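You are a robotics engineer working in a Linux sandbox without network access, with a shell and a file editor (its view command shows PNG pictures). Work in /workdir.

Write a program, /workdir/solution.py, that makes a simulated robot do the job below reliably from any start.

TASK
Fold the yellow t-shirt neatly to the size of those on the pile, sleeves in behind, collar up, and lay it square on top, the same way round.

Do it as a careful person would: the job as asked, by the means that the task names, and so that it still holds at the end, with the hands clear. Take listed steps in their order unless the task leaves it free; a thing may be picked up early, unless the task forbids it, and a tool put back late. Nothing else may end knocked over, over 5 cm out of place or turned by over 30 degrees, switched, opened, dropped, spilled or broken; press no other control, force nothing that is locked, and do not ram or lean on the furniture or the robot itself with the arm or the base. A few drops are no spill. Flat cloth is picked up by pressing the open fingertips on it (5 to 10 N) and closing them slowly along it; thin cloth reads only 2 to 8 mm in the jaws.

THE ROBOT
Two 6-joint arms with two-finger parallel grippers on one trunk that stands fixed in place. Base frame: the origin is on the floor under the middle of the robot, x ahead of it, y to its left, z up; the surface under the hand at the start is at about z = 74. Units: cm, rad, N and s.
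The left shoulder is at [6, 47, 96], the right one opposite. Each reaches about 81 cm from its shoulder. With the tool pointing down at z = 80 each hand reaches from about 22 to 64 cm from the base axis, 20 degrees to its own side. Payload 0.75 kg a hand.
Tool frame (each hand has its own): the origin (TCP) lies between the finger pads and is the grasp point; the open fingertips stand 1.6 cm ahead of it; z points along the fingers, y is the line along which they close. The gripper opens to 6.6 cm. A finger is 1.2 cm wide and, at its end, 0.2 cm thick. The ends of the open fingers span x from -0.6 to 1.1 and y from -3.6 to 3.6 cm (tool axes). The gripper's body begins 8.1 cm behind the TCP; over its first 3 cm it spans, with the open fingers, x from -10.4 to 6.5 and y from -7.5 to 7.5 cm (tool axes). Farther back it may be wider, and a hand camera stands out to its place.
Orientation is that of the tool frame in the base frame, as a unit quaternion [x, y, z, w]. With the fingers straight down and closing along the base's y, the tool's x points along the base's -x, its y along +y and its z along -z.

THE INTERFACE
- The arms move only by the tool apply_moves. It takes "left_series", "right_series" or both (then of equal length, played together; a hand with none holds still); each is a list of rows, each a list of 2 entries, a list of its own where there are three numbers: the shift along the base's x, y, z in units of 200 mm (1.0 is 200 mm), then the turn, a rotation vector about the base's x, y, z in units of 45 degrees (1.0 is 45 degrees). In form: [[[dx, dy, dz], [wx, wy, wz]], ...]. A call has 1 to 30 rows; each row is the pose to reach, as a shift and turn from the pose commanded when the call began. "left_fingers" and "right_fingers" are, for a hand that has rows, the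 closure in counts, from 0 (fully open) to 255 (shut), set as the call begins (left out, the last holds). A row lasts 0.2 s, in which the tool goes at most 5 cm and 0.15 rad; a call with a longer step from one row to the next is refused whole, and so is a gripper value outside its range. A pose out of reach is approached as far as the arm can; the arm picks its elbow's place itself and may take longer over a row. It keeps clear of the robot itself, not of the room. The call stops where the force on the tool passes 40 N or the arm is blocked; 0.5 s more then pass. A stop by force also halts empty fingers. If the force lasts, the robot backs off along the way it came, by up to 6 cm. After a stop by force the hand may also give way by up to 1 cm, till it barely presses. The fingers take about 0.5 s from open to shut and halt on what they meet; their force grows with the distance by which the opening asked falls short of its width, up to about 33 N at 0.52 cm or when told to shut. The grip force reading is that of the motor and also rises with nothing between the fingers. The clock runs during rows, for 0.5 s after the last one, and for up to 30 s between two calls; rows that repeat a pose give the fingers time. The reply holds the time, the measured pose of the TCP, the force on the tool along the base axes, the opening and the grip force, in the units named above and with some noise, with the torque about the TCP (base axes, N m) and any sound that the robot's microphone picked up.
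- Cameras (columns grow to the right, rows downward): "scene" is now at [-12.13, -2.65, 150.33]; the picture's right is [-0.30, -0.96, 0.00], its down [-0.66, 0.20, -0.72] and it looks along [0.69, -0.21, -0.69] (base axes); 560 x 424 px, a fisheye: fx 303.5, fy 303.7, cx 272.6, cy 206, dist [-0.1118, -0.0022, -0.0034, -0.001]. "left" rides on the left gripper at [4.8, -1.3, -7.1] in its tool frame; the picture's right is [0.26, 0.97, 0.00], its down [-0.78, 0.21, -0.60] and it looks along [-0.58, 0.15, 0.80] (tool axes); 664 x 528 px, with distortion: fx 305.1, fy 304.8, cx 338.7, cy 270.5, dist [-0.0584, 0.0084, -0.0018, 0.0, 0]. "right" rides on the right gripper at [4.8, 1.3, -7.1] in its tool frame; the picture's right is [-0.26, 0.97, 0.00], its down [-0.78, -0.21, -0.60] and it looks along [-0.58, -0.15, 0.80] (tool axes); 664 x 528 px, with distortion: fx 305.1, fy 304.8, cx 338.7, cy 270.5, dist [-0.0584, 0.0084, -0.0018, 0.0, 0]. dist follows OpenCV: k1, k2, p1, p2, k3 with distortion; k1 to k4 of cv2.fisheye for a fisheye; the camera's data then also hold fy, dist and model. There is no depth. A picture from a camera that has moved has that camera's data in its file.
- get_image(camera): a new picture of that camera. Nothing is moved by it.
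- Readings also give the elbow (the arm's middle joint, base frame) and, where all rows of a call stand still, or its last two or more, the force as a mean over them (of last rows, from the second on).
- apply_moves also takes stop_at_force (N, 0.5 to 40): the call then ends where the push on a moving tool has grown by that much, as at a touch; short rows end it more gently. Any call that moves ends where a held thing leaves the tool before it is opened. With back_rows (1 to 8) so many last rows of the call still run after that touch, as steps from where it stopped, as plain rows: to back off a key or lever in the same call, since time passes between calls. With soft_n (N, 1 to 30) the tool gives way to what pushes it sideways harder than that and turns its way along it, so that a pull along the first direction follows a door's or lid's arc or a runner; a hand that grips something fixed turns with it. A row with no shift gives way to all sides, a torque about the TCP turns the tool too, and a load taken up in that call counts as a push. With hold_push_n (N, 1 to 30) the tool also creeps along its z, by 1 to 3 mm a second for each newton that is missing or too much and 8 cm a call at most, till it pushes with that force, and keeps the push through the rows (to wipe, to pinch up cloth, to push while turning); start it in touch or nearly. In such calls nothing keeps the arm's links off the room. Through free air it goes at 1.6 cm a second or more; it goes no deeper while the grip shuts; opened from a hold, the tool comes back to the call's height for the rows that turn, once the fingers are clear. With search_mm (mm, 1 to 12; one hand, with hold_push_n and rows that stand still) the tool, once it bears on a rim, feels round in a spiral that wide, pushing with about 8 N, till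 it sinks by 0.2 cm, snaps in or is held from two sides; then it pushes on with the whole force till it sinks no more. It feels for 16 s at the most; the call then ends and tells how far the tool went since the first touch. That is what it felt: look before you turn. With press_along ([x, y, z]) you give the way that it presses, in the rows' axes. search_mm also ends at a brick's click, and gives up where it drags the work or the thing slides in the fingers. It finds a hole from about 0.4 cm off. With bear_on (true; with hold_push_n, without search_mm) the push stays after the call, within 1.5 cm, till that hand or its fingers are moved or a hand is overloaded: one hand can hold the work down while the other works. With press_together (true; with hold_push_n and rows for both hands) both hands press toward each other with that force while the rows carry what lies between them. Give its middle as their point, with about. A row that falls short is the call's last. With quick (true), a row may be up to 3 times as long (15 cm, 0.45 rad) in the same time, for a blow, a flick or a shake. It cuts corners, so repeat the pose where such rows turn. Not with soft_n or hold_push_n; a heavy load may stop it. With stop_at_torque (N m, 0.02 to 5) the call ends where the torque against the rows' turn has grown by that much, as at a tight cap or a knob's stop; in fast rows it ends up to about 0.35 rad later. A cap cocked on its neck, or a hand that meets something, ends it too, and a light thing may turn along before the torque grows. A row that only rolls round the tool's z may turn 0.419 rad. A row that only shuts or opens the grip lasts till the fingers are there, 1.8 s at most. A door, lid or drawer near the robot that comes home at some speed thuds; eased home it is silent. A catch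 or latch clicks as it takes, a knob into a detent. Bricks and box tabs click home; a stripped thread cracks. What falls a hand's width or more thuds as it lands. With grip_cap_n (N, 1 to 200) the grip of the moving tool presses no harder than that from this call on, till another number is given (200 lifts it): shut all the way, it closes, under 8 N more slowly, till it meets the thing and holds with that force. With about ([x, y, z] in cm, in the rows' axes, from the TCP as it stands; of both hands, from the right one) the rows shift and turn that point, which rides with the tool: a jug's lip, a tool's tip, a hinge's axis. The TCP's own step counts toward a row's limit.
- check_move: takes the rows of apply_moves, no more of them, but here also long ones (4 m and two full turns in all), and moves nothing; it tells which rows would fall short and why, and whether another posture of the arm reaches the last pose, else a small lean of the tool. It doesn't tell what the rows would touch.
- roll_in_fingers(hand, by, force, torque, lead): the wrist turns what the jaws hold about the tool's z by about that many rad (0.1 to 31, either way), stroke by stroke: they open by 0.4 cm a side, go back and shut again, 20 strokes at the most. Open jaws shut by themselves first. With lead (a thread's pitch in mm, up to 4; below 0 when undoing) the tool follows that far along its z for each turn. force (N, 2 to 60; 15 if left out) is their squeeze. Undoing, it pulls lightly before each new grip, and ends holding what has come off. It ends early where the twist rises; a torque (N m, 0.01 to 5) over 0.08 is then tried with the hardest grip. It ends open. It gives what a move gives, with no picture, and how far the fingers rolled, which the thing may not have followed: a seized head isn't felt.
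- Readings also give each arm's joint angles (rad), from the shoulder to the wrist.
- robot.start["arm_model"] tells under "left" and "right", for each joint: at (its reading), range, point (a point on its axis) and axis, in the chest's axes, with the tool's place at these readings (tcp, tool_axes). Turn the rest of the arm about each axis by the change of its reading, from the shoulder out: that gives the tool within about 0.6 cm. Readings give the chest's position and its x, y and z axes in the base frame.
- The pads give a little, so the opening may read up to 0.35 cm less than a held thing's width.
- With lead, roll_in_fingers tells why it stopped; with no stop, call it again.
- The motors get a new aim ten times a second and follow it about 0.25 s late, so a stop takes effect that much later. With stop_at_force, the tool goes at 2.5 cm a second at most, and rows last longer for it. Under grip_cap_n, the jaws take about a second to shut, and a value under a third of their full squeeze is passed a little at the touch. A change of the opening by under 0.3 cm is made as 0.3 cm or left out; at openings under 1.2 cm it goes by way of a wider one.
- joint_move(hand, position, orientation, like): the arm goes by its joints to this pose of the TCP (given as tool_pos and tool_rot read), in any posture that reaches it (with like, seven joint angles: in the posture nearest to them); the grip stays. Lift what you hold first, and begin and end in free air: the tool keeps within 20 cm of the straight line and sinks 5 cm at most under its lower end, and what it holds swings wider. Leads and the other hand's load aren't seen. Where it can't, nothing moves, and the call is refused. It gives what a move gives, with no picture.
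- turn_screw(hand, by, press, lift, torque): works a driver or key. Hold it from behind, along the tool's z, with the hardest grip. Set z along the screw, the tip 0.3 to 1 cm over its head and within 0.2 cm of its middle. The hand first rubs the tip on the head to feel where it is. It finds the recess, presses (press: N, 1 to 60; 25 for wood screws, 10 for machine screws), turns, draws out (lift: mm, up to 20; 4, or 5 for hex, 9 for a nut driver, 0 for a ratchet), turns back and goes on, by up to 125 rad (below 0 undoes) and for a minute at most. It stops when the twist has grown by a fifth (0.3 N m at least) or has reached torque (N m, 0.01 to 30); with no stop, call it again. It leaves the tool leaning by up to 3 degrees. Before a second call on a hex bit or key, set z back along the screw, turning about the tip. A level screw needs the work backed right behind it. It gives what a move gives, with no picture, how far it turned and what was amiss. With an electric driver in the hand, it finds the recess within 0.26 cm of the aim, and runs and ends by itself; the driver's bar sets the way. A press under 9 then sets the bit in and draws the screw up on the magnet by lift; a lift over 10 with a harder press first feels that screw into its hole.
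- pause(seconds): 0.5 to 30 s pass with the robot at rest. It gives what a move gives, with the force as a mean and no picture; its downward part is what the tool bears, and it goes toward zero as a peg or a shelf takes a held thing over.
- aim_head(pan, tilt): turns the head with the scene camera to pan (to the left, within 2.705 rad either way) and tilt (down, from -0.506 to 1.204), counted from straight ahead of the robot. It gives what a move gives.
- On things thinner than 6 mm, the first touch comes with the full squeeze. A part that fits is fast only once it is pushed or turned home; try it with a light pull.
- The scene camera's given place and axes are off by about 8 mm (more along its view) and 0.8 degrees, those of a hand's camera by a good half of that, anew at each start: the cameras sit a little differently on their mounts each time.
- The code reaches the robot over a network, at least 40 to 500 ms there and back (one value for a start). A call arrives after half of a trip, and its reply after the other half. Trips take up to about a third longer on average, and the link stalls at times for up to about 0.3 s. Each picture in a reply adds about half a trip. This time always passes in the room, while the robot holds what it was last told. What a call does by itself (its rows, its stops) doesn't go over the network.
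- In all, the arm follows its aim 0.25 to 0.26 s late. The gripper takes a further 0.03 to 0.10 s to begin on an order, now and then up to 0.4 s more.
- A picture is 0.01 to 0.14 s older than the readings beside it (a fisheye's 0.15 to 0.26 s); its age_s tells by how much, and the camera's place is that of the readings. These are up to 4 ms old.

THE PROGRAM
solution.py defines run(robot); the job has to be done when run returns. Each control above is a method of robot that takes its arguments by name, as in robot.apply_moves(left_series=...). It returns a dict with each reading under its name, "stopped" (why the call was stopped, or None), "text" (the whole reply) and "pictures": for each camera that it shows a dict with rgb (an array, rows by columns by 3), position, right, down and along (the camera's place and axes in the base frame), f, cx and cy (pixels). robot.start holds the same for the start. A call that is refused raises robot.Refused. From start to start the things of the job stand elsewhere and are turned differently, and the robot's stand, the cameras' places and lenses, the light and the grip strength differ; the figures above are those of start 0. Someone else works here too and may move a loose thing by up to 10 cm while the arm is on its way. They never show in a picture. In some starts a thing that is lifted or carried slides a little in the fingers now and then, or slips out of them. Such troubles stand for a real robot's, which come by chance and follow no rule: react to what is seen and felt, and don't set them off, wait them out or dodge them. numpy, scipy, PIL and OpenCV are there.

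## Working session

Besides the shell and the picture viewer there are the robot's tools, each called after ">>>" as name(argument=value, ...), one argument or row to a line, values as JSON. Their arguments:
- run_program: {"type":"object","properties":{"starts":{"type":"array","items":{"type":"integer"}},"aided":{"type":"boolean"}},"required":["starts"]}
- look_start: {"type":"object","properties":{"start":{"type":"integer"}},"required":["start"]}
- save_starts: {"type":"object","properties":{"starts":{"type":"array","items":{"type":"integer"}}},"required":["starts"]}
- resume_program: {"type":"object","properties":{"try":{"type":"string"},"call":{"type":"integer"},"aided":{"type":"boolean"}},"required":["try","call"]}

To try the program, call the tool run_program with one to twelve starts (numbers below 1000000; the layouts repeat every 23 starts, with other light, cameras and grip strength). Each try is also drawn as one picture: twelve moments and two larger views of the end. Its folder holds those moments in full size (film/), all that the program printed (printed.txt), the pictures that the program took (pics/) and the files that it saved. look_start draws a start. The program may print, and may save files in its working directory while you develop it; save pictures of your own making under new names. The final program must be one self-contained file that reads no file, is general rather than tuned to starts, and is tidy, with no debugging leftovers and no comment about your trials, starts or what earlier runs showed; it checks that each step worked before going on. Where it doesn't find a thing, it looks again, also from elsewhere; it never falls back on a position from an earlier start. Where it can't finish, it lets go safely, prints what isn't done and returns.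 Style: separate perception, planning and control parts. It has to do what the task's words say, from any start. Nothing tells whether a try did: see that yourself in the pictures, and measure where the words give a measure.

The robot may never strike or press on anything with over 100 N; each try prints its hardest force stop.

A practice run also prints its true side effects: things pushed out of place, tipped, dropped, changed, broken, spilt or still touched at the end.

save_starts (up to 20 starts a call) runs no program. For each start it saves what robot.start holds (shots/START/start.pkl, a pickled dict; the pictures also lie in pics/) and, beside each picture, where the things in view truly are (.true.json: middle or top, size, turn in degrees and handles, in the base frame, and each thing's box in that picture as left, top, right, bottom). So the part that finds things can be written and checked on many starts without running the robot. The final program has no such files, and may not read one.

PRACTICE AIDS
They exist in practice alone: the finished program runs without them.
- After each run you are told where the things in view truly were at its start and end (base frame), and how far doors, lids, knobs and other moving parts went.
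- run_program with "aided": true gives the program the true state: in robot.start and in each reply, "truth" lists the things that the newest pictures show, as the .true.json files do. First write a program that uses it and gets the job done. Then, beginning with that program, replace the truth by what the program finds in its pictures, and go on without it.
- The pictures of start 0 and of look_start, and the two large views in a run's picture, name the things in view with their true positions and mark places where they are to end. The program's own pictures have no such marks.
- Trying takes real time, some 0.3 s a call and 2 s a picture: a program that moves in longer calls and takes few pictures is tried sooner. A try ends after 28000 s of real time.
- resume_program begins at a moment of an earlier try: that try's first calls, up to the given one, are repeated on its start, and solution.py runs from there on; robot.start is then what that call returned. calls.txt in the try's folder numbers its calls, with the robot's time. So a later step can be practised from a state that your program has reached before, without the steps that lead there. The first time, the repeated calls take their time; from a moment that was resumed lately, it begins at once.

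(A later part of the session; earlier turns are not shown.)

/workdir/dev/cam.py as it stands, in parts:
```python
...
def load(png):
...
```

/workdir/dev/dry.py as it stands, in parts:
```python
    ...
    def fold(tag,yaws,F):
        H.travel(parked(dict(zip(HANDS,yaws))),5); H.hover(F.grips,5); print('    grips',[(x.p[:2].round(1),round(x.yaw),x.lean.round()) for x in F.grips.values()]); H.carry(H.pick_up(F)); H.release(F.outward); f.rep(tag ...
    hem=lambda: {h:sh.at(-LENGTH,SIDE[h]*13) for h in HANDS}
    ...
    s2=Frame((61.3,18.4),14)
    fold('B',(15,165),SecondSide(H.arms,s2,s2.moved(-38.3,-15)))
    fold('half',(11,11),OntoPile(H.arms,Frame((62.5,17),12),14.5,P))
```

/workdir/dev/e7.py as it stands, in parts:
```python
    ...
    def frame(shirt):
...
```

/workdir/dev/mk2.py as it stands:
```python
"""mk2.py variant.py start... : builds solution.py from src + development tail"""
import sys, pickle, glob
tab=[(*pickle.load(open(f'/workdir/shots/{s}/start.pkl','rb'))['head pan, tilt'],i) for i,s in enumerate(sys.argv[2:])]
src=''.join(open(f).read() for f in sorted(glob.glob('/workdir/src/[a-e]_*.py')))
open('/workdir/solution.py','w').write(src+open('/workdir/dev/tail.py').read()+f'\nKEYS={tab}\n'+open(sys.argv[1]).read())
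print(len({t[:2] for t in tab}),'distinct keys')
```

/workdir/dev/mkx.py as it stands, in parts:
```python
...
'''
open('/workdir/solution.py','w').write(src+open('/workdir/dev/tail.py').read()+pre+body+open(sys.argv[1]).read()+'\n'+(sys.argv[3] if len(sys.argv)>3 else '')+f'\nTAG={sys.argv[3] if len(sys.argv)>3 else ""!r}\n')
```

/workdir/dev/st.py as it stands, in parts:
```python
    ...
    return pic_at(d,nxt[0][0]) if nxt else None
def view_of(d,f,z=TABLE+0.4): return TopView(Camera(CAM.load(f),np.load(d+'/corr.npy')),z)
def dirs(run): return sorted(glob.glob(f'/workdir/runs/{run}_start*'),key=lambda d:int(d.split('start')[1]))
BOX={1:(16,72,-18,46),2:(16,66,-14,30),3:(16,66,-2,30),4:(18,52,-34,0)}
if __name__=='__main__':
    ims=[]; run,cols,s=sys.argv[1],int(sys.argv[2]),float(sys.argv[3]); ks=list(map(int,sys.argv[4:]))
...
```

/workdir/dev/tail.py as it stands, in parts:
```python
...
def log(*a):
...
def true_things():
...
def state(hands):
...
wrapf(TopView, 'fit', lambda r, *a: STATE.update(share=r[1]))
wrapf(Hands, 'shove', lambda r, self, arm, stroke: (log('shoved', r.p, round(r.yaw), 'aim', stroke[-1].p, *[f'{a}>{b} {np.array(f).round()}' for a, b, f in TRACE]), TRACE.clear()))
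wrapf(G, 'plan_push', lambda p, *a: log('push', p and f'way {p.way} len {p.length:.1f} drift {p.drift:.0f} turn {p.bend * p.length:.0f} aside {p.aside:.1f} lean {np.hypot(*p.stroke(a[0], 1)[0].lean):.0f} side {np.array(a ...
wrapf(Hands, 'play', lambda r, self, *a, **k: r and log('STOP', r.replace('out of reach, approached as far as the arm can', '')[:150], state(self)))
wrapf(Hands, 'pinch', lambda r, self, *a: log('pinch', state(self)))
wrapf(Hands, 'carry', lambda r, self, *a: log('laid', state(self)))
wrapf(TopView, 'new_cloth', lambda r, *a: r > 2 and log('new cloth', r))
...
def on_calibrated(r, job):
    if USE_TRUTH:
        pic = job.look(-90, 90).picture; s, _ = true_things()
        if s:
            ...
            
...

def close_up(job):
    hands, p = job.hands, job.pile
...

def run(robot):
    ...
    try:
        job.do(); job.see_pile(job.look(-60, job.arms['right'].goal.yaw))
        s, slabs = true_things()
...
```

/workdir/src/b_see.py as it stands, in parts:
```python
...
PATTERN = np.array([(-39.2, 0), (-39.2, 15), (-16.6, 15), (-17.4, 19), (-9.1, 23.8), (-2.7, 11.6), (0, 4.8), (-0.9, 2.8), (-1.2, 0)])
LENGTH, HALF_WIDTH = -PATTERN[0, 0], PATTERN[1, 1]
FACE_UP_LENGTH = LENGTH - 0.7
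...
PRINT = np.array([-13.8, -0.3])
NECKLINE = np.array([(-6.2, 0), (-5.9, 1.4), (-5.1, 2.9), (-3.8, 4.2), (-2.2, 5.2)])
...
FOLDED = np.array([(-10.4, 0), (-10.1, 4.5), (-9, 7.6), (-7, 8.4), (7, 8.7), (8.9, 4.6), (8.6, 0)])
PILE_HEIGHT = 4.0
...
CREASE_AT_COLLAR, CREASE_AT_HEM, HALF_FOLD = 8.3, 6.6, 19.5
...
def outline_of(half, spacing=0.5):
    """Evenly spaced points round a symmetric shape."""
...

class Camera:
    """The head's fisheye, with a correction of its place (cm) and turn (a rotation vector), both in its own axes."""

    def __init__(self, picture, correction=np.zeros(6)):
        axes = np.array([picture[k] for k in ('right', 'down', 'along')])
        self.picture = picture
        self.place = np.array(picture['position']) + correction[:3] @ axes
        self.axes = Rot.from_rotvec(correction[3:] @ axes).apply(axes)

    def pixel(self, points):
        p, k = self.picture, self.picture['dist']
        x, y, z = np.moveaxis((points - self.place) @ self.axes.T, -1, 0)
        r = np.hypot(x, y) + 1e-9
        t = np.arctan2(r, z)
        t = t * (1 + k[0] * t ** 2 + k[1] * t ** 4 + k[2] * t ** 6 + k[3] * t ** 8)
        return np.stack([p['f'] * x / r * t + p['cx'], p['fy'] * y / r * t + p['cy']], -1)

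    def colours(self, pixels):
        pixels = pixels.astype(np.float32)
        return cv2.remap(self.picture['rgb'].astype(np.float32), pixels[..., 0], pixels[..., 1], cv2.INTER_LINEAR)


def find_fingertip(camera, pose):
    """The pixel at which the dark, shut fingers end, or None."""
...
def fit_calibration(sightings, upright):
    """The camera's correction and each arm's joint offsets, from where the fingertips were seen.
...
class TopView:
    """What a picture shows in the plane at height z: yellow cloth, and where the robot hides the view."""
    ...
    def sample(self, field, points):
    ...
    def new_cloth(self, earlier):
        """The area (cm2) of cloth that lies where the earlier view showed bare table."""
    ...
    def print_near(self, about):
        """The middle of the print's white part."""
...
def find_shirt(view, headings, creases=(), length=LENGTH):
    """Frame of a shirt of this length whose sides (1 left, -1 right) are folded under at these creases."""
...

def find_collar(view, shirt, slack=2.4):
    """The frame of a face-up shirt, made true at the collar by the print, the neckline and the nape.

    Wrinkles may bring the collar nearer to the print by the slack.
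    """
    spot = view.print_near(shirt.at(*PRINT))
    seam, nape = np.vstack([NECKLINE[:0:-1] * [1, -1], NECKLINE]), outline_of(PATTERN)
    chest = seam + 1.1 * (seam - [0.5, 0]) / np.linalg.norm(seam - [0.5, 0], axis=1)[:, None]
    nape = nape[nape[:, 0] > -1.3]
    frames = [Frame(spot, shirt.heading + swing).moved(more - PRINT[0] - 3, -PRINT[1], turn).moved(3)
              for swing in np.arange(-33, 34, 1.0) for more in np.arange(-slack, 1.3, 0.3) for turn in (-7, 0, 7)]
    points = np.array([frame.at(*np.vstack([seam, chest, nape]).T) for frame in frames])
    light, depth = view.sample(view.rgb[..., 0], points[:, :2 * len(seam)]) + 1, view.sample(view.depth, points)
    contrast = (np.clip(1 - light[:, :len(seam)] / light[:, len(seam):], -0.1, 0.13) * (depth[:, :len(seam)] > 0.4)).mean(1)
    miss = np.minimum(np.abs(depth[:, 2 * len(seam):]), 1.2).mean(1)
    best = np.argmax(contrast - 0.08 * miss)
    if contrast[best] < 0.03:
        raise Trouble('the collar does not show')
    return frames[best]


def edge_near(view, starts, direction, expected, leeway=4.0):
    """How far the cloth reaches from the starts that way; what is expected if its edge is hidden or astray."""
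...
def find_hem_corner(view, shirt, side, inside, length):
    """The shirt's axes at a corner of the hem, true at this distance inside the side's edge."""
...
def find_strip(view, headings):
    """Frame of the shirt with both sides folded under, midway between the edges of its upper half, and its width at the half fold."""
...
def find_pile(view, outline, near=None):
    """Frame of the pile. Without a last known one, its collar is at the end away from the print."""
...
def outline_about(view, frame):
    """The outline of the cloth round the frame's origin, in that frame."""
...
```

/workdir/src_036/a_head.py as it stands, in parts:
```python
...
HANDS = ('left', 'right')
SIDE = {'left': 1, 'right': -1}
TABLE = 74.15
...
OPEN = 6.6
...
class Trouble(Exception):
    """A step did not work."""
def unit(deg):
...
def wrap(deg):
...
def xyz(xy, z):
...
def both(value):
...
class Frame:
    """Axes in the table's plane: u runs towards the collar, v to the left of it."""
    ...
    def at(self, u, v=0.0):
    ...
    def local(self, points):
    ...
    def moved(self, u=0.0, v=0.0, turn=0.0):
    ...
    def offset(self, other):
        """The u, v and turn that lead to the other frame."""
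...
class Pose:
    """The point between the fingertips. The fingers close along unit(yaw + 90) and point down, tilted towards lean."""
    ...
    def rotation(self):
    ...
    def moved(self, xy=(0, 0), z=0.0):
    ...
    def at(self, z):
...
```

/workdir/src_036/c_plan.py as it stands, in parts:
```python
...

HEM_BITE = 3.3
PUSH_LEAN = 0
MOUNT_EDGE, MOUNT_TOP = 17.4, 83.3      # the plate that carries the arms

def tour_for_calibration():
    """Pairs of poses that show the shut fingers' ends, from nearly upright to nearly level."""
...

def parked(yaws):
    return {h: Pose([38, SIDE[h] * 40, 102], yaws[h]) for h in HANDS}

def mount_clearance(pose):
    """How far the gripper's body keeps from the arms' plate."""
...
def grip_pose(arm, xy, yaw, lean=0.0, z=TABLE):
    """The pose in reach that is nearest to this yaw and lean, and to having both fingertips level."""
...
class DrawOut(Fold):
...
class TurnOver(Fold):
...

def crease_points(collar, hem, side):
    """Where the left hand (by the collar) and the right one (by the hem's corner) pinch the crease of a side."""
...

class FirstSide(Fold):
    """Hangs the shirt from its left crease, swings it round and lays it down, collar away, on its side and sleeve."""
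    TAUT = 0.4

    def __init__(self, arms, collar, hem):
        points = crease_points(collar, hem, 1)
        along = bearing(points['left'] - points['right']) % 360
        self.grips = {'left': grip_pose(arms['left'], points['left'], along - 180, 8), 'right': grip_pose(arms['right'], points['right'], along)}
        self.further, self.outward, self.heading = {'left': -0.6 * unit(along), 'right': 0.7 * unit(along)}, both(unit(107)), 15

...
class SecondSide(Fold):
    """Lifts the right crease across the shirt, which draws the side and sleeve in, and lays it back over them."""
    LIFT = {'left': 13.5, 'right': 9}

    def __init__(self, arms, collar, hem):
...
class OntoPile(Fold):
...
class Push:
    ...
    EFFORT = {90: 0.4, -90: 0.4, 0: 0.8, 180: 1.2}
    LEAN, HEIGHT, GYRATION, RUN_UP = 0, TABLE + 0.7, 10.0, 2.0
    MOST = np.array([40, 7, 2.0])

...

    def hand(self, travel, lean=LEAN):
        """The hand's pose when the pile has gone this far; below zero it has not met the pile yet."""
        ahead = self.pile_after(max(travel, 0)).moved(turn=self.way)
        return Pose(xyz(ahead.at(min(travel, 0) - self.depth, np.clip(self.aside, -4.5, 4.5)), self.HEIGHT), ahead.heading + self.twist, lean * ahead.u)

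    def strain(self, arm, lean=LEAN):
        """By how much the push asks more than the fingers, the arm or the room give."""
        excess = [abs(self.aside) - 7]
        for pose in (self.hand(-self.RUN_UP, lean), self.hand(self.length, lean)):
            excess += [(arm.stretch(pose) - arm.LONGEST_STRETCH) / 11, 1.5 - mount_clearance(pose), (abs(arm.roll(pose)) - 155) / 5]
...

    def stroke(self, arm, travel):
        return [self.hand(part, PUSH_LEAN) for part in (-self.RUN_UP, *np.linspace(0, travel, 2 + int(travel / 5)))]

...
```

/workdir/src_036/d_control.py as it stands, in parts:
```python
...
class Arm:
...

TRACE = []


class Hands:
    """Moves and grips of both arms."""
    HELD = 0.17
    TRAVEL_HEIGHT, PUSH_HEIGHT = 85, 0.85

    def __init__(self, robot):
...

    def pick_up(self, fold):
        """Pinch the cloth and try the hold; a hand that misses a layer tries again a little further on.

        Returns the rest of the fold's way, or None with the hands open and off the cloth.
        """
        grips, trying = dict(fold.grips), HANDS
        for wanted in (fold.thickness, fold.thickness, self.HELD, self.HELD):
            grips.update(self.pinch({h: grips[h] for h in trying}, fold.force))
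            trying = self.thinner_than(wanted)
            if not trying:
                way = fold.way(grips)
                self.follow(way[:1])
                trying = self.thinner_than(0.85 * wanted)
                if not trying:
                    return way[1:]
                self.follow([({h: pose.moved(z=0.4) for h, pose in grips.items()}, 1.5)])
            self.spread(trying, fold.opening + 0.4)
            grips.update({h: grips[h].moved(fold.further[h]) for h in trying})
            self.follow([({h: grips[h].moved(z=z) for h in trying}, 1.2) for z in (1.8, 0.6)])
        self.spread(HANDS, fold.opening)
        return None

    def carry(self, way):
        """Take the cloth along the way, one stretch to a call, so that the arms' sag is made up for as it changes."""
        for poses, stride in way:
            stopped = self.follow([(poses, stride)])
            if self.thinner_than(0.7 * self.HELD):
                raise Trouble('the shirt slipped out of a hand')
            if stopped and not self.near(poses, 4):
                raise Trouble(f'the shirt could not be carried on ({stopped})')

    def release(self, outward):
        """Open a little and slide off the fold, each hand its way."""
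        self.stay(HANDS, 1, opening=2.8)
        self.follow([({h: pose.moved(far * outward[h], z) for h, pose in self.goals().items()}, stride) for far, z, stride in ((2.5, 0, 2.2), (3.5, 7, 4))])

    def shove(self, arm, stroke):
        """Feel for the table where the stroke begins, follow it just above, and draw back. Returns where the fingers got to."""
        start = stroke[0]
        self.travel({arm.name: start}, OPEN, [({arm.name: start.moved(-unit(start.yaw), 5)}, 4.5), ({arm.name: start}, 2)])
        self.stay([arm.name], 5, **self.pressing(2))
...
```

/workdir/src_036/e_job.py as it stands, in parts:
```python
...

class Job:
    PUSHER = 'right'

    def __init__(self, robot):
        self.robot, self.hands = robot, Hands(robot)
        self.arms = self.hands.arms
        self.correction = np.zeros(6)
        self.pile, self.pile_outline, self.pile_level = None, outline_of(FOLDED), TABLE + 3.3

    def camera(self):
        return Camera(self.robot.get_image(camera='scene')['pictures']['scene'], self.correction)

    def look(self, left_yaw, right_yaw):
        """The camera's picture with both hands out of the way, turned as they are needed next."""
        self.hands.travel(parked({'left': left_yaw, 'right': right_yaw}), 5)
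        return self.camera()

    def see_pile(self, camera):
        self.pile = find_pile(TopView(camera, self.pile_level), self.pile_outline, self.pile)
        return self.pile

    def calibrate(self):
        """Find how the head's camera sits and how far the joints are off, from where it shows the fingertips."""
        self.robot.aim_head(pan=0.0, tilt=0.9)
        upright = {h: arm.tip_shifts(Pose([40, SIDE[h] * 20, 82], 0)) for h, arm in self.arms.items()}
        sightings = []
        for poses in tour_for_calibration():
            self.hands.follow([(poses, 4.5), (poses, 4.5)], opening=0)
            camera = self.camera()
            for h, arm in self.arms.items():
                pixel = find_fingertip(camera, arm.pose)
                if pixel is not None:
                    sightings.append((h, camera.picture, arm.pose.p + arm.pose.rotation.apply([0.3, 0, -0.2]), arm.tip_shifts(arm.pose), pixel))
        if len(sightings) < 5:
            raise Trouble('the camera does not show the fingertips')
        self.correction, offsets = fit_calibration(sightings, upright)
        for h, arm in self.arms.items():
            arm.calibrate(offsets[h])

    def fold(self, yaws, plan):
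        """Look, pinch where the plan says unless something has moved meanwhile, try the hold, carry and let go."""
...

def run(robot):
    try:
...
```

```bash
cd /workdir; python3 - <<'E'
import re
def sub(p, old, new, cnt=1):
    s=open(p).read(); assert s.count(old)>=1, (p, old); open(p,'w').write(s.replace(old,new)) 
def between(p,a,b,new):
    s=open(p).read(); i=s.index(a); j=s.index(b,i) if b else len(s); open(p,'w').write(s[:i]+new+s[j:])
B='src/b_see.py'; C='src/c_plan.py'; D='src/d_control.py'; J='src/e_job.py'
between(B,'class Camera:','    def colours','''class Camera:
    """A picture, with a correction of the camera's place (cm) and turn (a rotation vector), both in its own axes."""

    def __init__(self, picture, correction=np.zeros(6)):
        axes = np.array([picture[k] for k in ('right', 'down', 'along')])
        self.picture = picture
        self.place = np.array(picture['position']) + correction[:3] @ axes
        self.axes = Rot.from_rotvec(correction[3:] @ axes).apply(axes)

    def pixel(self, points):
        p, k = self.picture, self.picture['dist']
        x, y, z = np.moveaxis((points - self.place) @ self.axes.T, -1, 0)
        r = np.hypot(x, y) + 1e-9
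        if p['model'] == 'fisheye':
            t = np.arctan2(r, z)
            t = t * (1 + k[0] * t ** 2 + k[1] * t ** 4 + k[2] * t ** 6 + k[3] * t ** 8)
        else:
            t = r / np.maximum(z, r / 2)
            t = t * (1 + k[0] * t ** 2 + k[1] * t ** 4 + k[4] * t ** 6)
        return np.stack([p['f'] * x / r * t + p['cx'], p['fy'] * y / r * t + p['cy']], -1)

''')
between(B,'def find_collar','def edge_near','''def find_collar(view, shirt, slack=2.4):
    """The frame of a face-up shirt, made true at the collar by the print and, where they show, the neckline and the nape.

    Wrinkles may bring the collar nearer to the print by the slack.
    """
    spot = view.print_near(shirt.at(*PRINT))
    seam, nape = np.vstack([NECKLINE[:0:-1] * [1, -1], NECKLINE]), outline_of(PATTERN)
    chest = seam + 1.1 * (seam - [0.5, 0]) / np.linalg.norm(seam - [0.5, 0], axis=1)[:, None]
    nape = nape[nape[:, 0] > -1.3]
    frames = [Frame(spot, shirt.heading + swing).moved(more - PRINT[0] - 3, -PRINT[1], turn).moved(3)
              for swing in np.arange(-33, 34, 1.0) for more in np.arange(-slack, 1.3, 0.3) for turn in (-7, 0, 7)]
    points = np.array([frame.at(*np.vstack([seam, chest, nape]).T) for frame in frames])
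    light, depth = view.sample(view.rgb[..., 0], points[:, :2 * len(seam)]) + 1, view.sample(view.depth, points)
    contrast = (np.clip(1 - light[:, :len(seam)] / light[:, len(seam):], -0.1, 0.13) * (depth[:, :len(seam)] > 0.4)).mean(1)
    miss = np.minimum(np.abs(depth[:, 2 * len(seam):]), 1.2).mean(1)
    best = np.argmax(contrast - 0.08 * miss)
    return frames[best] if contrast[best] > 0.03 else Frame(spot, shirt.heading).moved(*-PRINT)


''')
sub(C,'''HEM_BITE = 3.3
PUSH_LEAN = 0
''','')
between(C,'def crease_points','class FirstSide','''def crease_points(collar, hem, side, crease):
    """Where the left hand (by the collar) and the right one (by the hem's corner) pinch the crease of a side."""
    return {'left': collar.at(-4.7, side * crease), 'right': hem.at(3.3, side * (CREASE_AT_HEM - HALF_WIDTH))}


''')
sub(C,'''    TAUT = 0.4

    def __init__(self, arms, collar, hem):
        points = crease_points(collar, hem, 1)''','''    TAUT, CREASE = 0.4, 8.6

    def __init__(self, arms, collar, hem):
        points = crease_points(collar, hem, 1, self.CREASE)''')
sub(C,"{'left': -0.6 * unit(along), 'right': 0.7 * unit(along)}, both(unit(107)), 15","{'left': 0.7 * collar.v - 0.6 * collar.u, 'right': 0.7 * collar.u}, both(unit(107)), 15")
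sub(C,'''    def __init__(self, arms, collar, hem):
        points = crease_points(collar, hem, -1)''','''    def __init__(self, arms, collar, hem, left_crease):
        points = crease_points(collar, hem, -1, (left_crease + CREASE_AT_COLLAR) / 2)''')
sub(C,"    LEAN, HEIGHT, GYRATION, RUN_UP = 0, TABLE + 0.7, 10.0, 2.0\n","    HEIGHT, GYRATION, RUN_UP = TABLE + 0.7, 10.0, 2.0\n")
sub(C,"def hand(self, travel, lean=LEAN):","def hand(self, travel):")
sub(C,", ahead.heading + self.twist, lean * ahead.u)",", ahead.heading + self.twist)")
sub(C,"def strain(self, arm, lean=LEAN):","def strain(self, arm):")
sub(C,"(self.hand(-self.RUN_UP, lean), self.hand(self.length, lean))","(self.hand(-self.RUN_UP), self.hand(self.length))")
sub(C,'''    def stroke(self, arm, travel):
        return [self.hand(part, PUSH_LEAN) for''','''    def stroke(self, travel):
        return [self.hand(part) for''')
sub(D,'''TRACE = []


''','')
sub(D,"    TRAVEL_HEIGHT, PUSH_HEIGHT = 85, 0.85\n","    TRAVEL_HEIGHT = 85\n")
between(D,'    def pick_up',None,'''    def pick_up(self, fold):
        """Pinch the cloth and try the hold on the first stretch of the fold's way; a hand that misses a layer tries again a little further on.

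        Returns that way, or None with the hands open and off the cloth.
        """
        grips, trying = dict(fold.grips), HANDS
        for wanted in (fold.thickness, fold.thickness, self.HELD, self.HELD):
            grips.update(self.pinch({h: grips[h] for h in trying}, fold.force))
            trying = self.thinner_than(wanted)
            if not trying:
                way = fold.way(grips)
                self.follow(way[:1])
                trying = self.thinner_than(0.85 * wanted)
                if not trying:
                    return way
                self.follow([({h: pose.moved(z=0.4) for h, pose in grips.items()}, 1.5)])
            self.spread(trying, fold.opening + 0.4)
            grips.update({h: grips[h].moved(fold.further[h]) for h in trying})
            self.follow([({h: grips[h].moved(z=z) for h in trying}, 1.2) for z in (1.8, 0.6)])
        self.spread(HANDS, fold.opening)
        return None

    def carry(self, way):
        """Take the cloth on along the way, one stretch to a call, so that the arms' sag is made up for as it changes.

        Where it slips from a hand or the arms cannot go on, it is taken back. Tells whether it got to the end.
        """
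        for done, (poses, stride) in enumerate(way[1:], 1):
            stopped = self.follow([(poses, stride)])
            if self.thinner_than(0.7 * self.HELD) or stopped and not self.near(poses, 4):
                self.follow(way[:done][::-1])
                return False
        return True

    def release(self, outward):
        """Open a little and slide off the fold, each hand its way."""
        self.stay(outward, 1, opening=2.8)
        self.follow([({h: pose.moved(far * outward[h], z) for h, pose in self.goals(outward).items()}, stride)
                     for far, z, stride in ((2.5, 0.5, 2.2), (3.5, 7, 4))])

    def shove(self, arm, stroke):
        """Feel for the table where the stroke begins, follow it just above, and draw back. Returns where the fingers got to."""
        start = stroke[0]
        self.travel({arm.name: start}, OPEN, [({arm.name: start.moved(-unit(start.yaw), 5)}, 4.5), ({arm.name: start}, 2)])
        self.stay([arm.name], 5, **self.pressing(2))
        level = np.clip(arm.pose.p[2], TABLE - 0.5, TABLE + 0.6) + 0.5
        for pose in stroke:
            if self.follow([({arm.name: pose.at(level)}, 1.3)]):
                break
        reached = arm.pose
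        self.follow([({arm.name: arm.goal.moved(-far * unit(arm.goal.yaw), z)}, 2.5) for far, z in ((1.5, 0.5), (2.5, 8))])
        return reached
''')
between(J,'class Job:',None,'''class Job:
    PUSHER = 'right'
    # The head's pan and tilt and the hands' place out of its view: as a rule, and for looking again.
    VANTAGES = (((0.0, 0.9), (38, 40, 102)), ((-0.35, 0.8), (30, 46, 108)), ((0.35, 0.8), (30, 46, 108)))

    def __init__(self, robot):
        self.robot, self.hands = robot, Hands(robot)
        self.arms = self.hands.arms
        self.gaze, self.correction = None, np.zeros(6)
        self.pile, self.pile_outline, self.pile_level = None, outline_of(FOLDED), TABLE + 3.3

    def aim(self, gaze):
        if gaze != self.gaze:
            self.robot.aim_head(pan=gaze[0], tilt=gaze[1])
            self.gaze = gaze

    def camera(self):
        return Camera(self.robot.get_image(camera='scene')['pictures']['scene'], self.correction)

    def look(self, yaws, find):
        """What find makes of a picture with both hands out of the way, turned as they are needed next."""
        for gaze, place in self.VANTAGES:
            self.aim(gaze)
            self.hands.travel({h: Pose(np.multiply(place, (1, SIDE[h], 1)), yaw) for h, yaw in zip(HANDS, yaws)}, 5)
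            try:
                return find(self.camera())
            except Trouble as trouble:
                reason = trouble
        raise reason

    def see_pile(self, camera):
        self.pile = find_pile(TopView(camera, self.pile_level), self.pile_outline, self.pile)
        return self.pile

    def calibrate(self):
        """Find how the head's camera sits and how far the joints are off, from where it shows the fingertips."""
        self.aim(self.VANTAGES[0][0])
        upright = {h: arm.tip_shifts(Pose([40, SIDE[h] * 20, 82], 0)) for h, arm in self.arms.items()}
        sightings = []
        for poses in tour_for_calibration():
            self.hands.follow([(poses, 4.5), (poses, 4.5)], opening=0)
            camera = self.camera()
            for h, arm in self.arms.items():
                pixel = find_fingertip(camera, arm.pose)
                if pixel is not None:
                    sightings.append((h, camera.picture, arm.pose.p + arm.pose.rotation.apply([0.3, 0, -0.2]), arm.tip_shifts(arm.pose), pixel))
        if len(sightings) < 5:
            raise Trouble('the camera does not show the fingertips')
        self.correction, offsets = fit_calibration(sightings, upright)
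        for h, arm in self.arms.items():
            arm.calibrate(offsets[h])

    def fold(self, yaws, plan):
        """Look, pinch where the plan says unless something has moved meanwhile, try the hold, carry and let go."""
        def survey(camera):
            view = TopView(camera)
            return view, plan(camera, view)

        for _ in range(4):
            view, fold = self.look(yaws, survey)
            if not self.hands.hover(fold.grips, fold.opening) or TopView(self.camera()).new_cloth(view) > 15:
                continue
            way = self.hands.pick_up(fold)
            if way:
                arrived = self.hands.carry(way)
                self.hands.release(fold.outward)
                if arrived:
                    return fold
        raise Trouble('the cloth could not be pinched up and held')

    def turn_over(self):
        def plan(camera, view):
            shirt = find_shirt(view, range(-180, 180, 6))
            inside = HALF_WIDTH - TurnOver.ASIDE
            hem = {h: find_hem_corner(view, shirt, SIDE[h], inside, LENGTH).at(0, -SIDE[h] * inside) for h in HANDS}
            if min(point[0] for point in hem.values()) < DrawOut.HEM_AT - 0.6:
                return DrawOut(self.arms, shirt, hem)
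            return TurnOver(self.arms, shirt, hem, self.see_pile(camera))

        for _ in range(4):
            fold = self.fold((-90, 90), plan)
            if isinstance(fold, TurnOver):
                return fold.heading
        raise Trouble('the hem could not be drawn into reach')

    def fold_first_side(self, heading):
        def plan(_, view):
            shirt = find_shirt(view, heading + np.arange(-30, 31, 6), (), FACE_UP_LENGTH)
            return FirstSide(self.arms, find_collar(view, shirt), find_hem_corner(view, shirt, 1, HALF_WIDTH - CREASE_AT_HEM, FACE_UP_LENGTH))

        return self.fold((heading - 180, heading), plan).heading

    def fold_second_side(self, heading):
        def plan(_, view):
            shirt = find_shirt(view, heading + np.arange(-30, 31, 6), (1,), FACE_UP_LENGTH)
            collar = shirt.moved(0, shirt.local(find_collar(view, shirt).origin)[1])
            left_crease = edge_near(view, collar.at(np.linspace(-5.7, -3.7, 5)), collar.v, CREASE_AT_COLLAR, 5)
            return SecondSide(self.arms, collar, find_hem_corner(view, shirt, -1, HALF_WIDTH - CREASE_AT_HEM, FACE_UP_LENGTH), left_crease)

        return self.fold((heading, heading + 150), plan).heading

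    def lay_on_pile(self, heading):
        def plan(camera, _):
            return OntoPile(self.arms, *find_strip(TopView(camera, TABLE + 1), heading + np.arange(-30, 31, 6)), self.see_pile(camera))

        self.fold((heading, heading), plan)

    def slide_pile(self, misplacement):
        """Push the pile, a stretch at a time, till it is misplaced no more. How the fingers sat on a side in one push serves the next."""
        arm, sides = self.arms[self.PUSHER], {0: (10.2, 0), 90: (9.1, 0), 180: (9.8, 0), -90: (8.9, 0)}
        for count in range(8):
            if misplacement(self.pile).max() < 0.3 * max(0, count - 2):
                break
            push = plan_push(arm, self.pile, misplacement, sides)
            if push is None:
                break
            travel, before = push.length if push.length < 14 else min(18, 0.65 * push.length), self.pile
            fingers = self.hands.shove(arm, push.stroke(travel))
            self.pile = push.pile_after(travel)
            ahead = self.look((self.arms['left'].goal.yaw, arm.goal.yaw), self.see_pile).moved(turn=push.way)
            if np.linalg.norm(ahead.origin - before.origin) > 1.5:
                sides[push.way] = (np.clip(-ahead.local(fingers.p[:2])[0], 8.5, 11.5), np.clip(wrap(fingers.yaw - ahead.heading), -10, 10))
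            else:
                sides[push.way] = (push.depth - 0.8, push.twist)

    def straighten(self):
        pass

    def do(self):
        self.calibrate()
        heading = self.fold_second_side(self.fold_first_side(self.turn_over()))
        home = self.look((heading, self.pile.heading + 90), self.see_pile)
        self.slide_pile(lambda pile: OntoPile.misplacement(self.arms, pile))
        self.lay_on_pile(heading)
        self.straighten()
        self.pile_level += 0.7
        self.pile_outline = self.look((heading, self.pile.heading - 90), lambda camera: outline_about(TopView(camera, self.pile_level), self.pile))
        self.slide_pile(lambda pile: np.abs(home.offset(pile)) / [1, 1, 4] - 1.9)


def run(robot):
    try:
        Job(robot).do()
    except Trouble as trouble:
        print('Not done:', trouble)
''')
between(C,'def parked','def mount_clearance','')
T='dev/tail.py'
sub(T,''', *[f'{a}>{b} {np.array(f).round()}' for a, b, f in TRACE]), TRACE.clear()))''',')))')
sub(T," lean {np.hypot(*p.stroke(a[0], 1)[0].lean):.0f}","")
sub(T,"pic = job.look(-90, 90).picture;","pic = job.look((-90, 90), lambda c: c).picture;")
sub(T,"job.do(); job.see_pile(job.look(-60, job.arms['right'].goal.yaw))","job.do(); job.look((-60, job.arms['right'].goal.yaw), job.see_pile)")
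sub(T,"log('laid', state(self))","log('laid', r, state(self))")
between(T,'def close_up','def run(robot)','''def close_up(job, name='close'):
    hands, p = job.hands, job.pile
    hands.travel({'right': Pose(xyz(p.at(1.5), 106), p.heading, -20 * p.u)}, OPEN)
    hands.stay(['right'], 1)
    pic = job.robot.get_image(camera='right')['pictures']['right']; arm = hands.arms['right']; r = arm.reply
    import pickle
    pickle.dump(dict(pic=pic, read=(r['right_tool_pos'], r['right_tool_rot']), true=(arm.pose.tcp, arm.pose.rotation.as_quat()), things=true_things(), pile=(*p.origin, p.heading)), open(name + '.pkl', 'wb'))

def packet(tag):
    s, slabs = true_things()
    if s and slabs:
        top = Frame(slabs[0]['centre'][:2], slabs[0]['yaw'] + 90)
        log(tag, 'neck', top.local(s['neck'][:2]), 'centre', top.local(s['centre'][:2]), 'corners', top.local(np.array(s['corners'])[:, :2]).ravel(), 'hem', top.local(np.array(s['own_corners'])[:2, :2]).ravel(), 'top', s['top_z'])
        return s, top
    return None, None

''')
sub('dev/st.py',"def view_of(d,f,z=TABLE+0.4): return TopView(Camera(CAM.load(f),np.load(d+'/corr.npy')),z)","""def view_of(d,f,z=TABLE+0.4):
    p=CAM.load(f); c=np.load(d+'/corr.npy')
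    if int(d.split('/')[-1][:3])<=28: A=np.array([p[k] for k in('right','down','along')]); c=np.r_[A@c[:3],A@c[3:]]
    return TopView(Camera(p,c),z)""")
E
cat dev/vt.py | head -3 >/dev/null; python3 - <<'E'
import pickle
c=pickle.load(open('/workdir/runs/032_start0/close.pkl','rb')); print({k:v for k,v in c['pic'].items() if k!='rgb'})
E
```

```text
{'position': array([ 44.64, -41.34, 109.76]), 'right': array([ 0.2214,  0.9597, -0.1728]), 'down': array([ 0.9362, -0.1596,  0.3132]), 'along': array([ 0.273 , -0.2312, -0.9338]), 'f': 305.1, 'cx': 338.7, 'cy': 270.5, 'fy': 304.8, 'dist': array([-0.0584,  0.0084, -0.0018,  0.    ,  0.    ]), 'model': 'radial', 'age_s': 0.035}
```

```bash
cd /workdir; python3 - <<'E'
p='src/c_plan.py'; s=open(p).read()
s=s.replace("    LIFT = {'left': 13.5, 'right': 9}\n","    CREASE, LIFT = 8.0, {'left': 13.5, 'right': 9}\n").replace("(left_crease + CREASE_AT_COLLAR) / 2","(left_crease + self.CREASE) / 2")
open(p,'w').write(s)
E
cat > dev/w11.py <<'E'
USE_TRUTH = True
def short_way(self, grips):
    aside = {h: self.middle.local(grips[h].p[:2])[1] + 0.1 * SIDE[h] for h in HANDS}
    pile, hang = self.pile, LENGTH - HALF_FOLD - 0.5
    def hands(frame, z):
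        return {h: Pose(xyz(frame.at(0, aside[h]), grips[h].p[2] + z), frame.heading - SIDE[h] * 90, -SIDE[h] * self.LEAN * frame.v) for h in HANDS}
    return [(hands(self.middle, 2.5), 2), (hands(self.middle, hang), 2.5), (hands(pile.moved(self.FIRST, 14), PILE_HEIGHT + hang), 2.5),
            (hands(pile.moved(self.FIRST), PILE_HEIGHT + hang), 2), (hands(pile.moved(self.FIRST - 0.5), PILE_HEIGHT + hang - 3), 1.5),
            (hands(pile.moved(1.5), PILE_HEIGHT + 9.5), 1.8), (hands(pile.moved(self.LAST), PILE_HEIGHT + 2.2), 1.8)]
def variant(v):
    if v % 2:
        OntoPile.way, OntoPile.ASIDE, OntoPile.FIRST, OntoPile.LAST = short_way, 4.4, 11.3, -5.8
    return dict(V=v, HALF_FOLD=(19.5, 17.5)[v % 2], CREASE_AT_HEM=(6.6, 7.4)[v // 2 % 2])
#---
def straighten(job):
    hands, arm = job.hands, job.arms['right']
    job.look((-60, job.pile.heading), lambda c: c); close_up(job, 'before')
    s, top = packet('before')
    if not s: return
    n = top.local(s['neck'][:2])
    if abs(n[1]) < 1.3: return
    side = -np.sign(n[1]); by = side * min(abs(n[1]) - 0.9, 3)
    g = {'right': grip_pose(arm, top.at(n[0] - 3.4, np.clip(n[1] + side * 7.3, -6.8, 6.8)), top.heading, 0, TABLE + 5)}
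    hands.travel(g, 3, [({'right': g['right'].moved(z=5)}, 4.5), ({'right': g['right'].moved(z=1)}, 2)])
    p = hands.pinch(g, 4)['right']
    hands.follow([({'right': q}, 1.2) for q in (p.moved(z=1.5), p.moved(0.3 * by * top.v, 4), p.moved(by * top.v, 1.2))]); log('pulled', round(by, 1), arm.width)
    hands.stay(g, 2, opening=2.5)
    hands.follow([({'right': arm.goal.moved(side * top.v, 5)}, 2)])
Job.straighten = straighten
E
cd dev; sed -i "s/H.travel(parked(dict(zip(HANDS,yaws))),5)/H.travel({h:Pose([38,SIDE[h]*40,102],y) for h,y in zip(HANDS,yaws)},5)/; s/SecondSide(H.arms,s2,s2.moved(-38.3,-15))/SecondSide(H.arms,s2,s2.moved(-38.3,-15),8)/" dry.py; python3 dry.py w11.py 1 0 | cut -c1-250; python3 t3.py 2>&1 | tail -5 | cut -c1-200; python3 dr.py 034 2>&1 | tail -8 | cut -c1-200
```

```text
0
  calib t=9 cpu=0.1 ljoint:28,1 lmount:14.9 lreach:5.7 llean:-65 lq5:52 rjoint:28,1 rmount:14.9 rreach:7.1 rlean:-65 rq5:52
    grips [(array([31.5,  2. ]), -90, array([0., 0.])), (array([ 31.5, -24. ]), 90, array([0., 0.]))]
  flip t=40 cpu=0.3 ljoint:1,1 lmount:6.6 lreach:1.2 llean:-65 lq5:27 rjoint:19,4 rmount:6.6 rreach:1.2 rlean:-65 rq5:34
    grips [(array([27.1, 14.3]), -45, array([ 6., -6.])), (array([48.7, -7.2]), 135, array([3., 3.]))]
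  A t=74 cpu=0.4 ljoint:8,1 lmount:1.3 lreach:1.2 llean:-61 lq5:28 rjoint:5,1 rmount:2.8 rreach:1.2 rlean:-33 rq5:54
    grips [(array([58.7,  9.5]), 14, array([35.,  9.])), (array([28.9,  3.5]), 194, array([6., 1.]))]
  B t=97 cpu=0.3 ljoint:3,1 lmount:19.7 lreach:1.2 llean:-37 lq5:46 rjoint:12,1 rmount:5.6 rreach:1.2 rlean:-28 rq5:54
    grips [(array([44.5, 17.7]), -78, array([  7., -34.])), (array([46.3,  9.1]), 92, array([ 0., 47.]))]
  half t=128 cpu=0.4 ljoint:11,1 lmount:6.0 lreach:1.2 llean:-62 lq5:30 rjoint:3,1 rmount:4.1 rreach:1.2 rlean:-47 rq5:30
18 [ 42. -42.] 14: [90 13/20 d0 t0] [90 7/7 d0 t0] -> [ 38. -22.] 14 | [-90 12/19 d-0 t0] [-90 7/7 d-0 t0] -> [ 42. -41.] 14 |  0.01
19 [ 36. -45.] -6: [90 16/24 d0 t6] [90 10/10 d0 t0] -> [ 36. -20.] 0 | [-90 16/25 d1 t-2] [-90 9/9 d-0 t-1] -> [ 36. -44.] -3 |  0.02
20 [ 47. -48.] -2: [90 18/29 d0 t11] [90 14/14 d-0 t0] -> [ 44. -16.] 9 | [-90 18/31 d0 t-5] [-90 13/13 d-0 t-3] -> [ 46. -47.] 1 |  0.02
21 [ 35. -27.] -10: [90 11/11 d0 t1] -> [ 37. -17.] -9 | [-90 10/10 d-0 t-0] -> [ 36. -27.] -9 |  0.01
22 [ 49. -48.] 12: [90 18/31 d0 t0] [90 12/12 d0 t1] -> [ 43. -18.] 13 | [-90 18/29 d-0 t-0] [-90 11/11 d0 t0] -> [ 49. -47.] 13 |  0.02
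032_start13 [20.1 20. ] DrawOut True 0.39 0.38 [26.5 26.3] TurnOver True 0.29 0.38
032_start15 [20.1 20.1] DrawOut True 0.34 0.37 [25.9 25.9] TurnOver True 0.24 0.26
032_start17 [20.2 20.1] DrawOut True 0.32 0.4 [25.2 25.6] TurnOver True 0.22 0.36
/034_start7 [20.  20.2] DrawOut True 0.42 0.31 [25.3 26.7] TurnOver True 0.21 0.26
034_start11 [18.9 20.1] DrawOut True 0.31 0.31 [25.4 26.3] DrawOut True 0.37 0.31 [31.8 27.8] DrawOut True 0.47 0.25 [34.9 32.2] DrawOut True 0.31 0.19
034_start15 [20.2 20.1] DrawOut True 0.31 0.39 [25.9 26.1] TurnOver True 0.2 0.34
034_start16 [20.1 20.2] DrawOut True 0.36 0.3 [25.6 25.8] TurnOver True 0.27 0.24
034_start17 [20.2 20.1] DrawOut True 0.32 0.32 [25.1 25.7] TurnOver True 0.18 0.29
```

```bash
cd /workdir; python3 dev/mk2.py dev/w11.py 11 18 22 20 9 8 6 19 12 0 13 15; python3 -c "import ast;ast.parse(open('solution.py').read())"
```

```text
12 distinct keys
```

>>> run_program(
  starts=[11,18,22,20,9,8,6,19,12,0,13,15],
  aided=true,
)

```text
start 11: the program ran to its end; ended at 325 s after 192 calls; force stops 1, the hardest at 40 N; side effects: none; picture: runs/037_start11/film.png
truly, at the start (base frame, cm): yellow t-shirt middle [40.0, 14.1, 74.2], its own corners (two of the hem, then the upper outer ends) [[18.9, -0.1, 74.2], [20.1, 29.9, 74.3], [51.0, 36.7, 74.3], [49.2, -9.3, 74.3]], the middle of its top edge [58.0, 13.4, 74.2], 100% lying open; folded yellow t-shirt middle [31.2, -26.0, 77.0], turned -78.0 degrees; folded yellow t-shirt middle [31.9, -26.2, 75.0], turned -81.0 degrees
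truly, at the end (base frame, cm): yellow t-shirt middle [31.2, -27.3, 79.5], its own corners (two of the hem, then the upper outer ends) [[37.3, -22.8, 78.4], [36.5, -31.6, 78.2], [38.0, -24.5, 78.4], [35.6, -27.9, 78.8]], the middle of its top edge [41.6, -24.8, 78.2], 30% lying open; folded yellow t-shirt middle [31.9, -26.7, 77.0], turned -79.0 degrees

start 18: the program ran to its end; ended at 222 s after 124 calls; force stops 0; side effects: none; picture: runs/037_start18/film.png
truly, at the start (base frame, cm): yellow t-shirt middle [45.6, -6.0, 74.2], its own corners (two of the hem, then the upper outer ends) [[25.1, -21.1, 74.2], [25.1, 9.1, 74.3], [55.7, 17.0, 74.3], [55.7, -29.0, 74.3]], the middle of its top edge [63.6, -6.0, 74.2], 100% lying open; folded yellow t-shirt middle [42.5, -41.5, 77.0], turned -76.0 degrees; folded yellow t-shirt middle [43.2, -41.6, 75.0], turned -79.0 degrees
truly, at the end (base frame, cm): yellow t-shirt middle [43.3, -41.8, 79.8], its own corners (two of the hem, then the upper outer ends) [[49.9, -35.8, 79.0], [51.0, -50.0, 75.3], [48.0, -38.9, 79.2], [46.6, -37.6, 81.1]], the middle of its top edge [52.7, -39.7, 78.5], 27% lying open; folded yellow t-shirt middle [43.2, -41.3, 77.0], turned -75.0 degrees; folded yellow t-shirt middle [43.6, -40.0, 75.0], turned -76.0 degrees

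start 22: the program ran to its end; ended at 155 s after 85 calls; force stops 8, the hardest at 52 N; side effects: none; picture: runs/037_start22/film.png
truly, at the start (base frame, cm): yellow t-shirt middle [50.6, -11.0, 74.2], its own corners (two of the hem, then the upper outer ends) [[30.1, -26.1, 74.2], [30.1, 4.1, 74.3], [60.7, 12.0, 74.3], [60.7, -34.0, 74.3]], the middle of its top edge [68.6, -11.0, 74.2], 100% lying open; folded yellow t-shirt middle [49.2, -47.7, 77.0], turned -78.0 degrees; folded yellow t-shirt middle [49.9, -47.9, 75.0], turned -80.0 degrees
truly, at the end (base frame, cm): yellow t-shirt middle [36.6, 7.9, 73.5], its own corners (two of the hem, then the upper outer ends) [[43.8, -12.7, 74.2], [60.0, 6.1, 75.1], [41.7, 31.4, 74.4], [24.5, -4.4, 63.8]], the middle of its top edge [25.0, 18.5, 70.1], 80% lying open; folded yellow t-shirt middle [49.2, -47.7, 77.0], turned -78.0 degrees; folded yellow t-shirt middle [49.9, -47.9, 75.0], turned -80.0 degrees

start 20: the program ran to its end; ended at 212 s after 128 calls; force stops 0; side effects: none; picture: runs/037_start20/film.png
truly, at the start (base frame, cm): yellow t-shirt middle [45.6, -11.0, 74.2], its own corners (two of the hem, then the upper outer ends) [[25.1, -26.1, 74.2], [25.1, 4.1, 74.3], [55.7, 12.0, 74.3], [55.7, -34.0, 74.3]], the middle of its top edge [63.6, -11.0, 74.2], 100% lying open; folded yellow t-shirt middle [46.9, -47.7, 77.0], turned -92.0 degrees; folded yellow t-shirt middle [47.4, -48.4, 75.0], turned -94.0 degrees
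truly, at the end (base frame, cm): yellow t-shirt middle [46.5, -45.7, 79.6], its own corners (two of the hem, then the upper outer ends) [[55.9, -41.6, 79.5], [55.9, -50.8, 78.6], [50.9, -44.7, 80.1], [47.6, -43.1, 80.3]], the middle of its top edge [55.4, -45.0, 79.5], 25% lying open; folded yellow t-shirt middle [46.1, -46.0, 77.0], turned -88.0 degrees; folded yellow t-shirt middle [46.7, -44.9, 75.0], turned -87.0 degrees

start 9: the program ran to its end; ended at 232 s after 121 calls; force stops 0; side effects: none; picture: runs/037_start9/film.png
truly, at the start (base frame, cm): yellow t-shirt middle [45.6, 4.0, 74.2], its own corners (two of the hem, then the upper outer ends) [[25.1, -11.1, 74.2], [25.1, 19.1, 74.3], [55.7, 27.0, 74.3], [55.7, -19.0, 74.3]], the middle of its top edge [63.6, 4.0, 74.2], 100% lying open; folded yellow t-shirt middle [39.4, -30.7, 77.0], turned -120.0 degrees; folded yellow t-shirt middle [39.0, -31.4, 75.0], turned -122.0 degrees
truly, at the end (base frame, cm): yellow t-shirt middle [36.7, -29.9, 79.2], its own corners (two of the hem, then the upper outer ends) [[44.3, -30.0, 78.5], [39.2, -38.7, 78.8], [44.2, -30.5, 79.3], [43.5, -32.5, 78.3]], the middle of its top edge [46.1, -35.4, 78.2], 31% lying open; folded yellow t-shirt middle [38.3, -30.2, 75.0], turned -116.0 degrees

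start 8: the program ran to its end; ended at 188 s after 106 calls; force stops 0; side effects: none; picture: runs/037_start8/film.png
truly, at the start (base frame, cm): yellow t-shirt middle [50.5, 13.2, 74.2], its own corners (two of the hem, then the upper outer ends) [[30.0, -1.9, 74.2], [29.9, 28.2, 74.2], [60.5, 36.3, 74.3], [60.7, -9.8, 74.3]], the middle of its top edge [68.5, 13.3, 74.2], 100% lying open; folded yellow t-shirt middle [49.7, -25.7, 77.0], turned -83.0 degrees; folded yellow t-shirt middle [50.4, -26.0, 75.0], turned -86.0 degrees
truly, at the end (base frame, cm): yellow t-shirt middle [50.3, -27.0, 79.8], its own corners (two of the hem, then the upper outer ends) [[58.7, -23.2, 78.9], [59.7, -33.7, 78.0], [54.4, -27.6, 80.0], [49.8, -25.3, 80.8]], the middle of its top edge [58.4, -27.2, 79.0], 24% lying open; folded yellow t-shirt middle [49.3, -27.0, 77.0], turned -88.0 degrees; folded yellow t-shirt middle [50.0, -26.0, 75.0], turned -86.0 degrees

start 6: the program ran to its end; ended at 236 s after 113 calls; force stops 0; side effects: none; picture: runs/037_start6/film.png
truly, at the start (base frame, cm): yellow t-shirt middle [45.6, 4.0, 74.2], its own corners (two of the hem, then the upper outer ends) [[25.1, -11.1, 74.2], [25.1, 19.1, 74.3], [55.7, 27.0, 74.3], [55.7, -19.0, 74.3]], the middle of its top edge [63.6, 4.0, 74.2], 100% lying open; folded yellow t-shirt middle [36.8, -29.3, 77.0], turned -95.0 degrees; folded yellow t-shirt middle [37.2, -30.0, 75.0], turned -98.0 degrees
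truly, at the end (base frame, cm): yellow t-shirt middle [35.6, -29.1, 79.4], its own corners (two of the hem, then the upper outer ends) [[43.3, -25.6, 79.6], [40.9, -37.0, 79.7], [42.3, -25.8, 80.2], [40.6, -29.8, 78.4]], the middle of its top edge [45.6, -30.1, 78.2], 29% lying open; folded yellow t-shirt middle [35.8, -29.1, 77.0], turned -100.0 degrees; folded yellow t-shirt middle [36.6, -28.4, 75.0], turned -99.0 degrees

start 19: the program ran to its end; ended at 237 s after 139 calls; force stops 2, the hardest at 40 N; side effects: none; picture: runs/037_start19/film.png
truly, at the start (base frame, cm): yellow t-shirt middle [46.6, -4.7, 74.2], its own corners (two of the hem, then the upper outer ends) [[25.0, -18.3, 74.2], [27.2, 11.8, 74.2], [58.3, 17.5, 74.3], [55.0, -28.4, 74.3]], the middle of its top edge [64.5, -6.1, 74.2], 100% lying open; folded yellow t-shirt middle [35.5, -45.0, 77.0], turned -96.0 degrees; folded yellow t-shirt middle [35.9, -45.7, 75.0], turned -99.0 degrees
truly, at the end (base frame, cm): yellow t-shirt middle [34.3, -45.5, 79.5], its own corners (two of the hem, then the upper outer ends) [[42.6, -44.0, 78.8], [42.5, -54.2, 78.0], [41.0, -43.6, 79.2], [38.0, -46.5, 78.7]], the middle of its top edge [43.0, -44.7, 78.8], 29% lying open; folded yellow t-shirt middle [35.0, -44.3, 77.0], turned -92.0 degrees; folded yellow t-shirt middle [35.5, -43.4, 75.0], turned -90.0 degrees

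start 12: the program ran to its end; ended at 236 s after 132 calls; force stops 1, the hardest at 40 N; side effects: none; picture: runs/037_start12/film.png
truly, at the start (base frame, cm): yellow t-shirt middle [45.6, -11.0, 74.2], its own corners (two of the hem, then the upper outer ends) [[25.1, -26.1, 74.2], [25.1, 4.1, 74.3], [55.7, 12.0, 74.3], [55.7, -34.0, 74.3]], the middle of its top edge [63.6, -11.0, 74.2], 100% lying open; folded yellow t-shirt middle [35.1, -45.9, 77.0], turned -90.0 degrees; folded yellow t-shirt middle [35.7, -46.5, 75.0], turned -93.0 degrees
truly, at the end (base frame, cm): yellow t-shirt middle [34.6, -45.8, 79.5], its own corners (two of the hem, then the upper outer ends) [[41.7, -43.9, 78.5], [40.8, -49.5, 78.8], [42.2, -43.1, 78.8], [40.0, -47.8, 78.4]], the middle of its top edge [44.2, -45.5, 78.2], 27% lying open; folded yellow t-shirt middle [35.5, -45.6, 77.0], turned -93.0 degrees; folded yellow t-shirt middle [36.4, -44.5, 75.0], turned -91.0 degrees

start 0: the program ran to its end; ended at 280 s after 133 calls; force stops 0; side effects: none; picture: runs/037_start0/film.png
truly, at the start (base frame, cm): yellow t-shirt middle [50.6, -11.0, 74.2], its own corners (two of the hem, then the upper outer ends) [[30.1, -26.1, 74.2], [30.1, 4.1, 74.3], [60.7, 12.0, 74.3], [60.7, -34.0, 74.3]], the middle of its top edge [68.6, -11.0, 74.2], 100% lying open; folded yellow t-shirt middle [45.3, -44.9, 77.0], turned -90.0 degrees; folded yellow t-shirt middle [45.9, -45.5, 75.0], turned -93.0 degrees
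truly, at the end (base frame, cm): yellow t-shirt middle [45.1, -44.9, 79.4], its own corners (two of the hem, then the upper outer ends) [[53.3, -43.3, 79.0], [53.5, -49.0, 79.3], [51.3, -43.4, 79.0], [49.2, -45.8, 78.7]], the middle of its top edge [54.2, -42.8, 78.6], 28% lying open; folded yellow t-shirt middle [45.7, -44.4, 77.0], turned -87.0 degrees; folded yellow t-shirt middle [46.1, -42.6, 75.0], turned -84.0 degrees

start 13: the program ran to its end; ended at 211 s after 123 calls; force stops 0; side effects: none; picture: runs/037_start13/film.png
truly, at the start (base frame, cm): yellow t-shirt middle [40.6, 9.0, 74.2], its own corners (two of the hem, then the upper outer ends) [[20.1, -6.1, 74.2], [20.1, 24.1, 74.3], [50.7, 32.0, 74.3], [50.7, -14.0, 74.3]], the middle of its top edge [58.6, 9.0, 74.2], 100% lying open; folded yellow t-shirt middle [39.4, -27.5, 77.0], turned -100.0 degrees; folded yellow t-shirt middle [39.7, -28.3, 75.0], turned -103.0 degrees
truly, at the end (base frame, cm): yellow t-shirt middle [36.5, -28.0, 79.0], its own corners (two of the hem, then the upper outer ends) [[44.7, -26.3, 78.8], [38.5, -36.9, 78.7], [43.5, -32.1, 78.3], [43.2, -26.9, 79.4]], the middle of its top edge [47.7, -29.6, 78.2], 36% lying open; folded yellow t-shirt middle [38.3, -27.2, 75.0], turned -109.0 degrees

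start 15: the program ran to its end; ended at 224 s after 134 calls; force stops 0; side effects: none; picture: runs/037_start15/film.png
truly, at the start (base frame, cm): yellow t-shirt middle [40.6, -1.0, 74.2], its own corners (two of the hem, then the upper outer ends) [[20.1, -16.1, 74.2], [20.1, 14.1, 74.3], [50.7, 22.0, 74.3], [50.7, -24.0, 74.3]], the middle of its top edge [58.6, -1.0, 74.2], 100% lying open; folded yellow t-shirt middle [34.6, -37.1, 77.0], turned -109.0 degrees; folded yellow t-shirt middle [34.6, -38.0, 75.0], turned -111.0 degrees
truly, at the end (base frame, cm): yellow t-shirt middle [35.1, -37.8, 79.5], its own corners (two of the hem, then the upper outer ends) [[44.5, -33.7, 79.0], [41.4, -46.2, 78.6], [41.3, -37.1, 79.6], [38.7, -39.1, 78.6]], the middle of its top edge [43.3, -39.9, 78.4], 27% lying open; folded yellow t-shirt middle [35.1, -37.3, 77.0], turned -103.0 degrees; folded yellow t-shirt middle [35.9, -36.6, 75.0], turned -104.0 degrees
```

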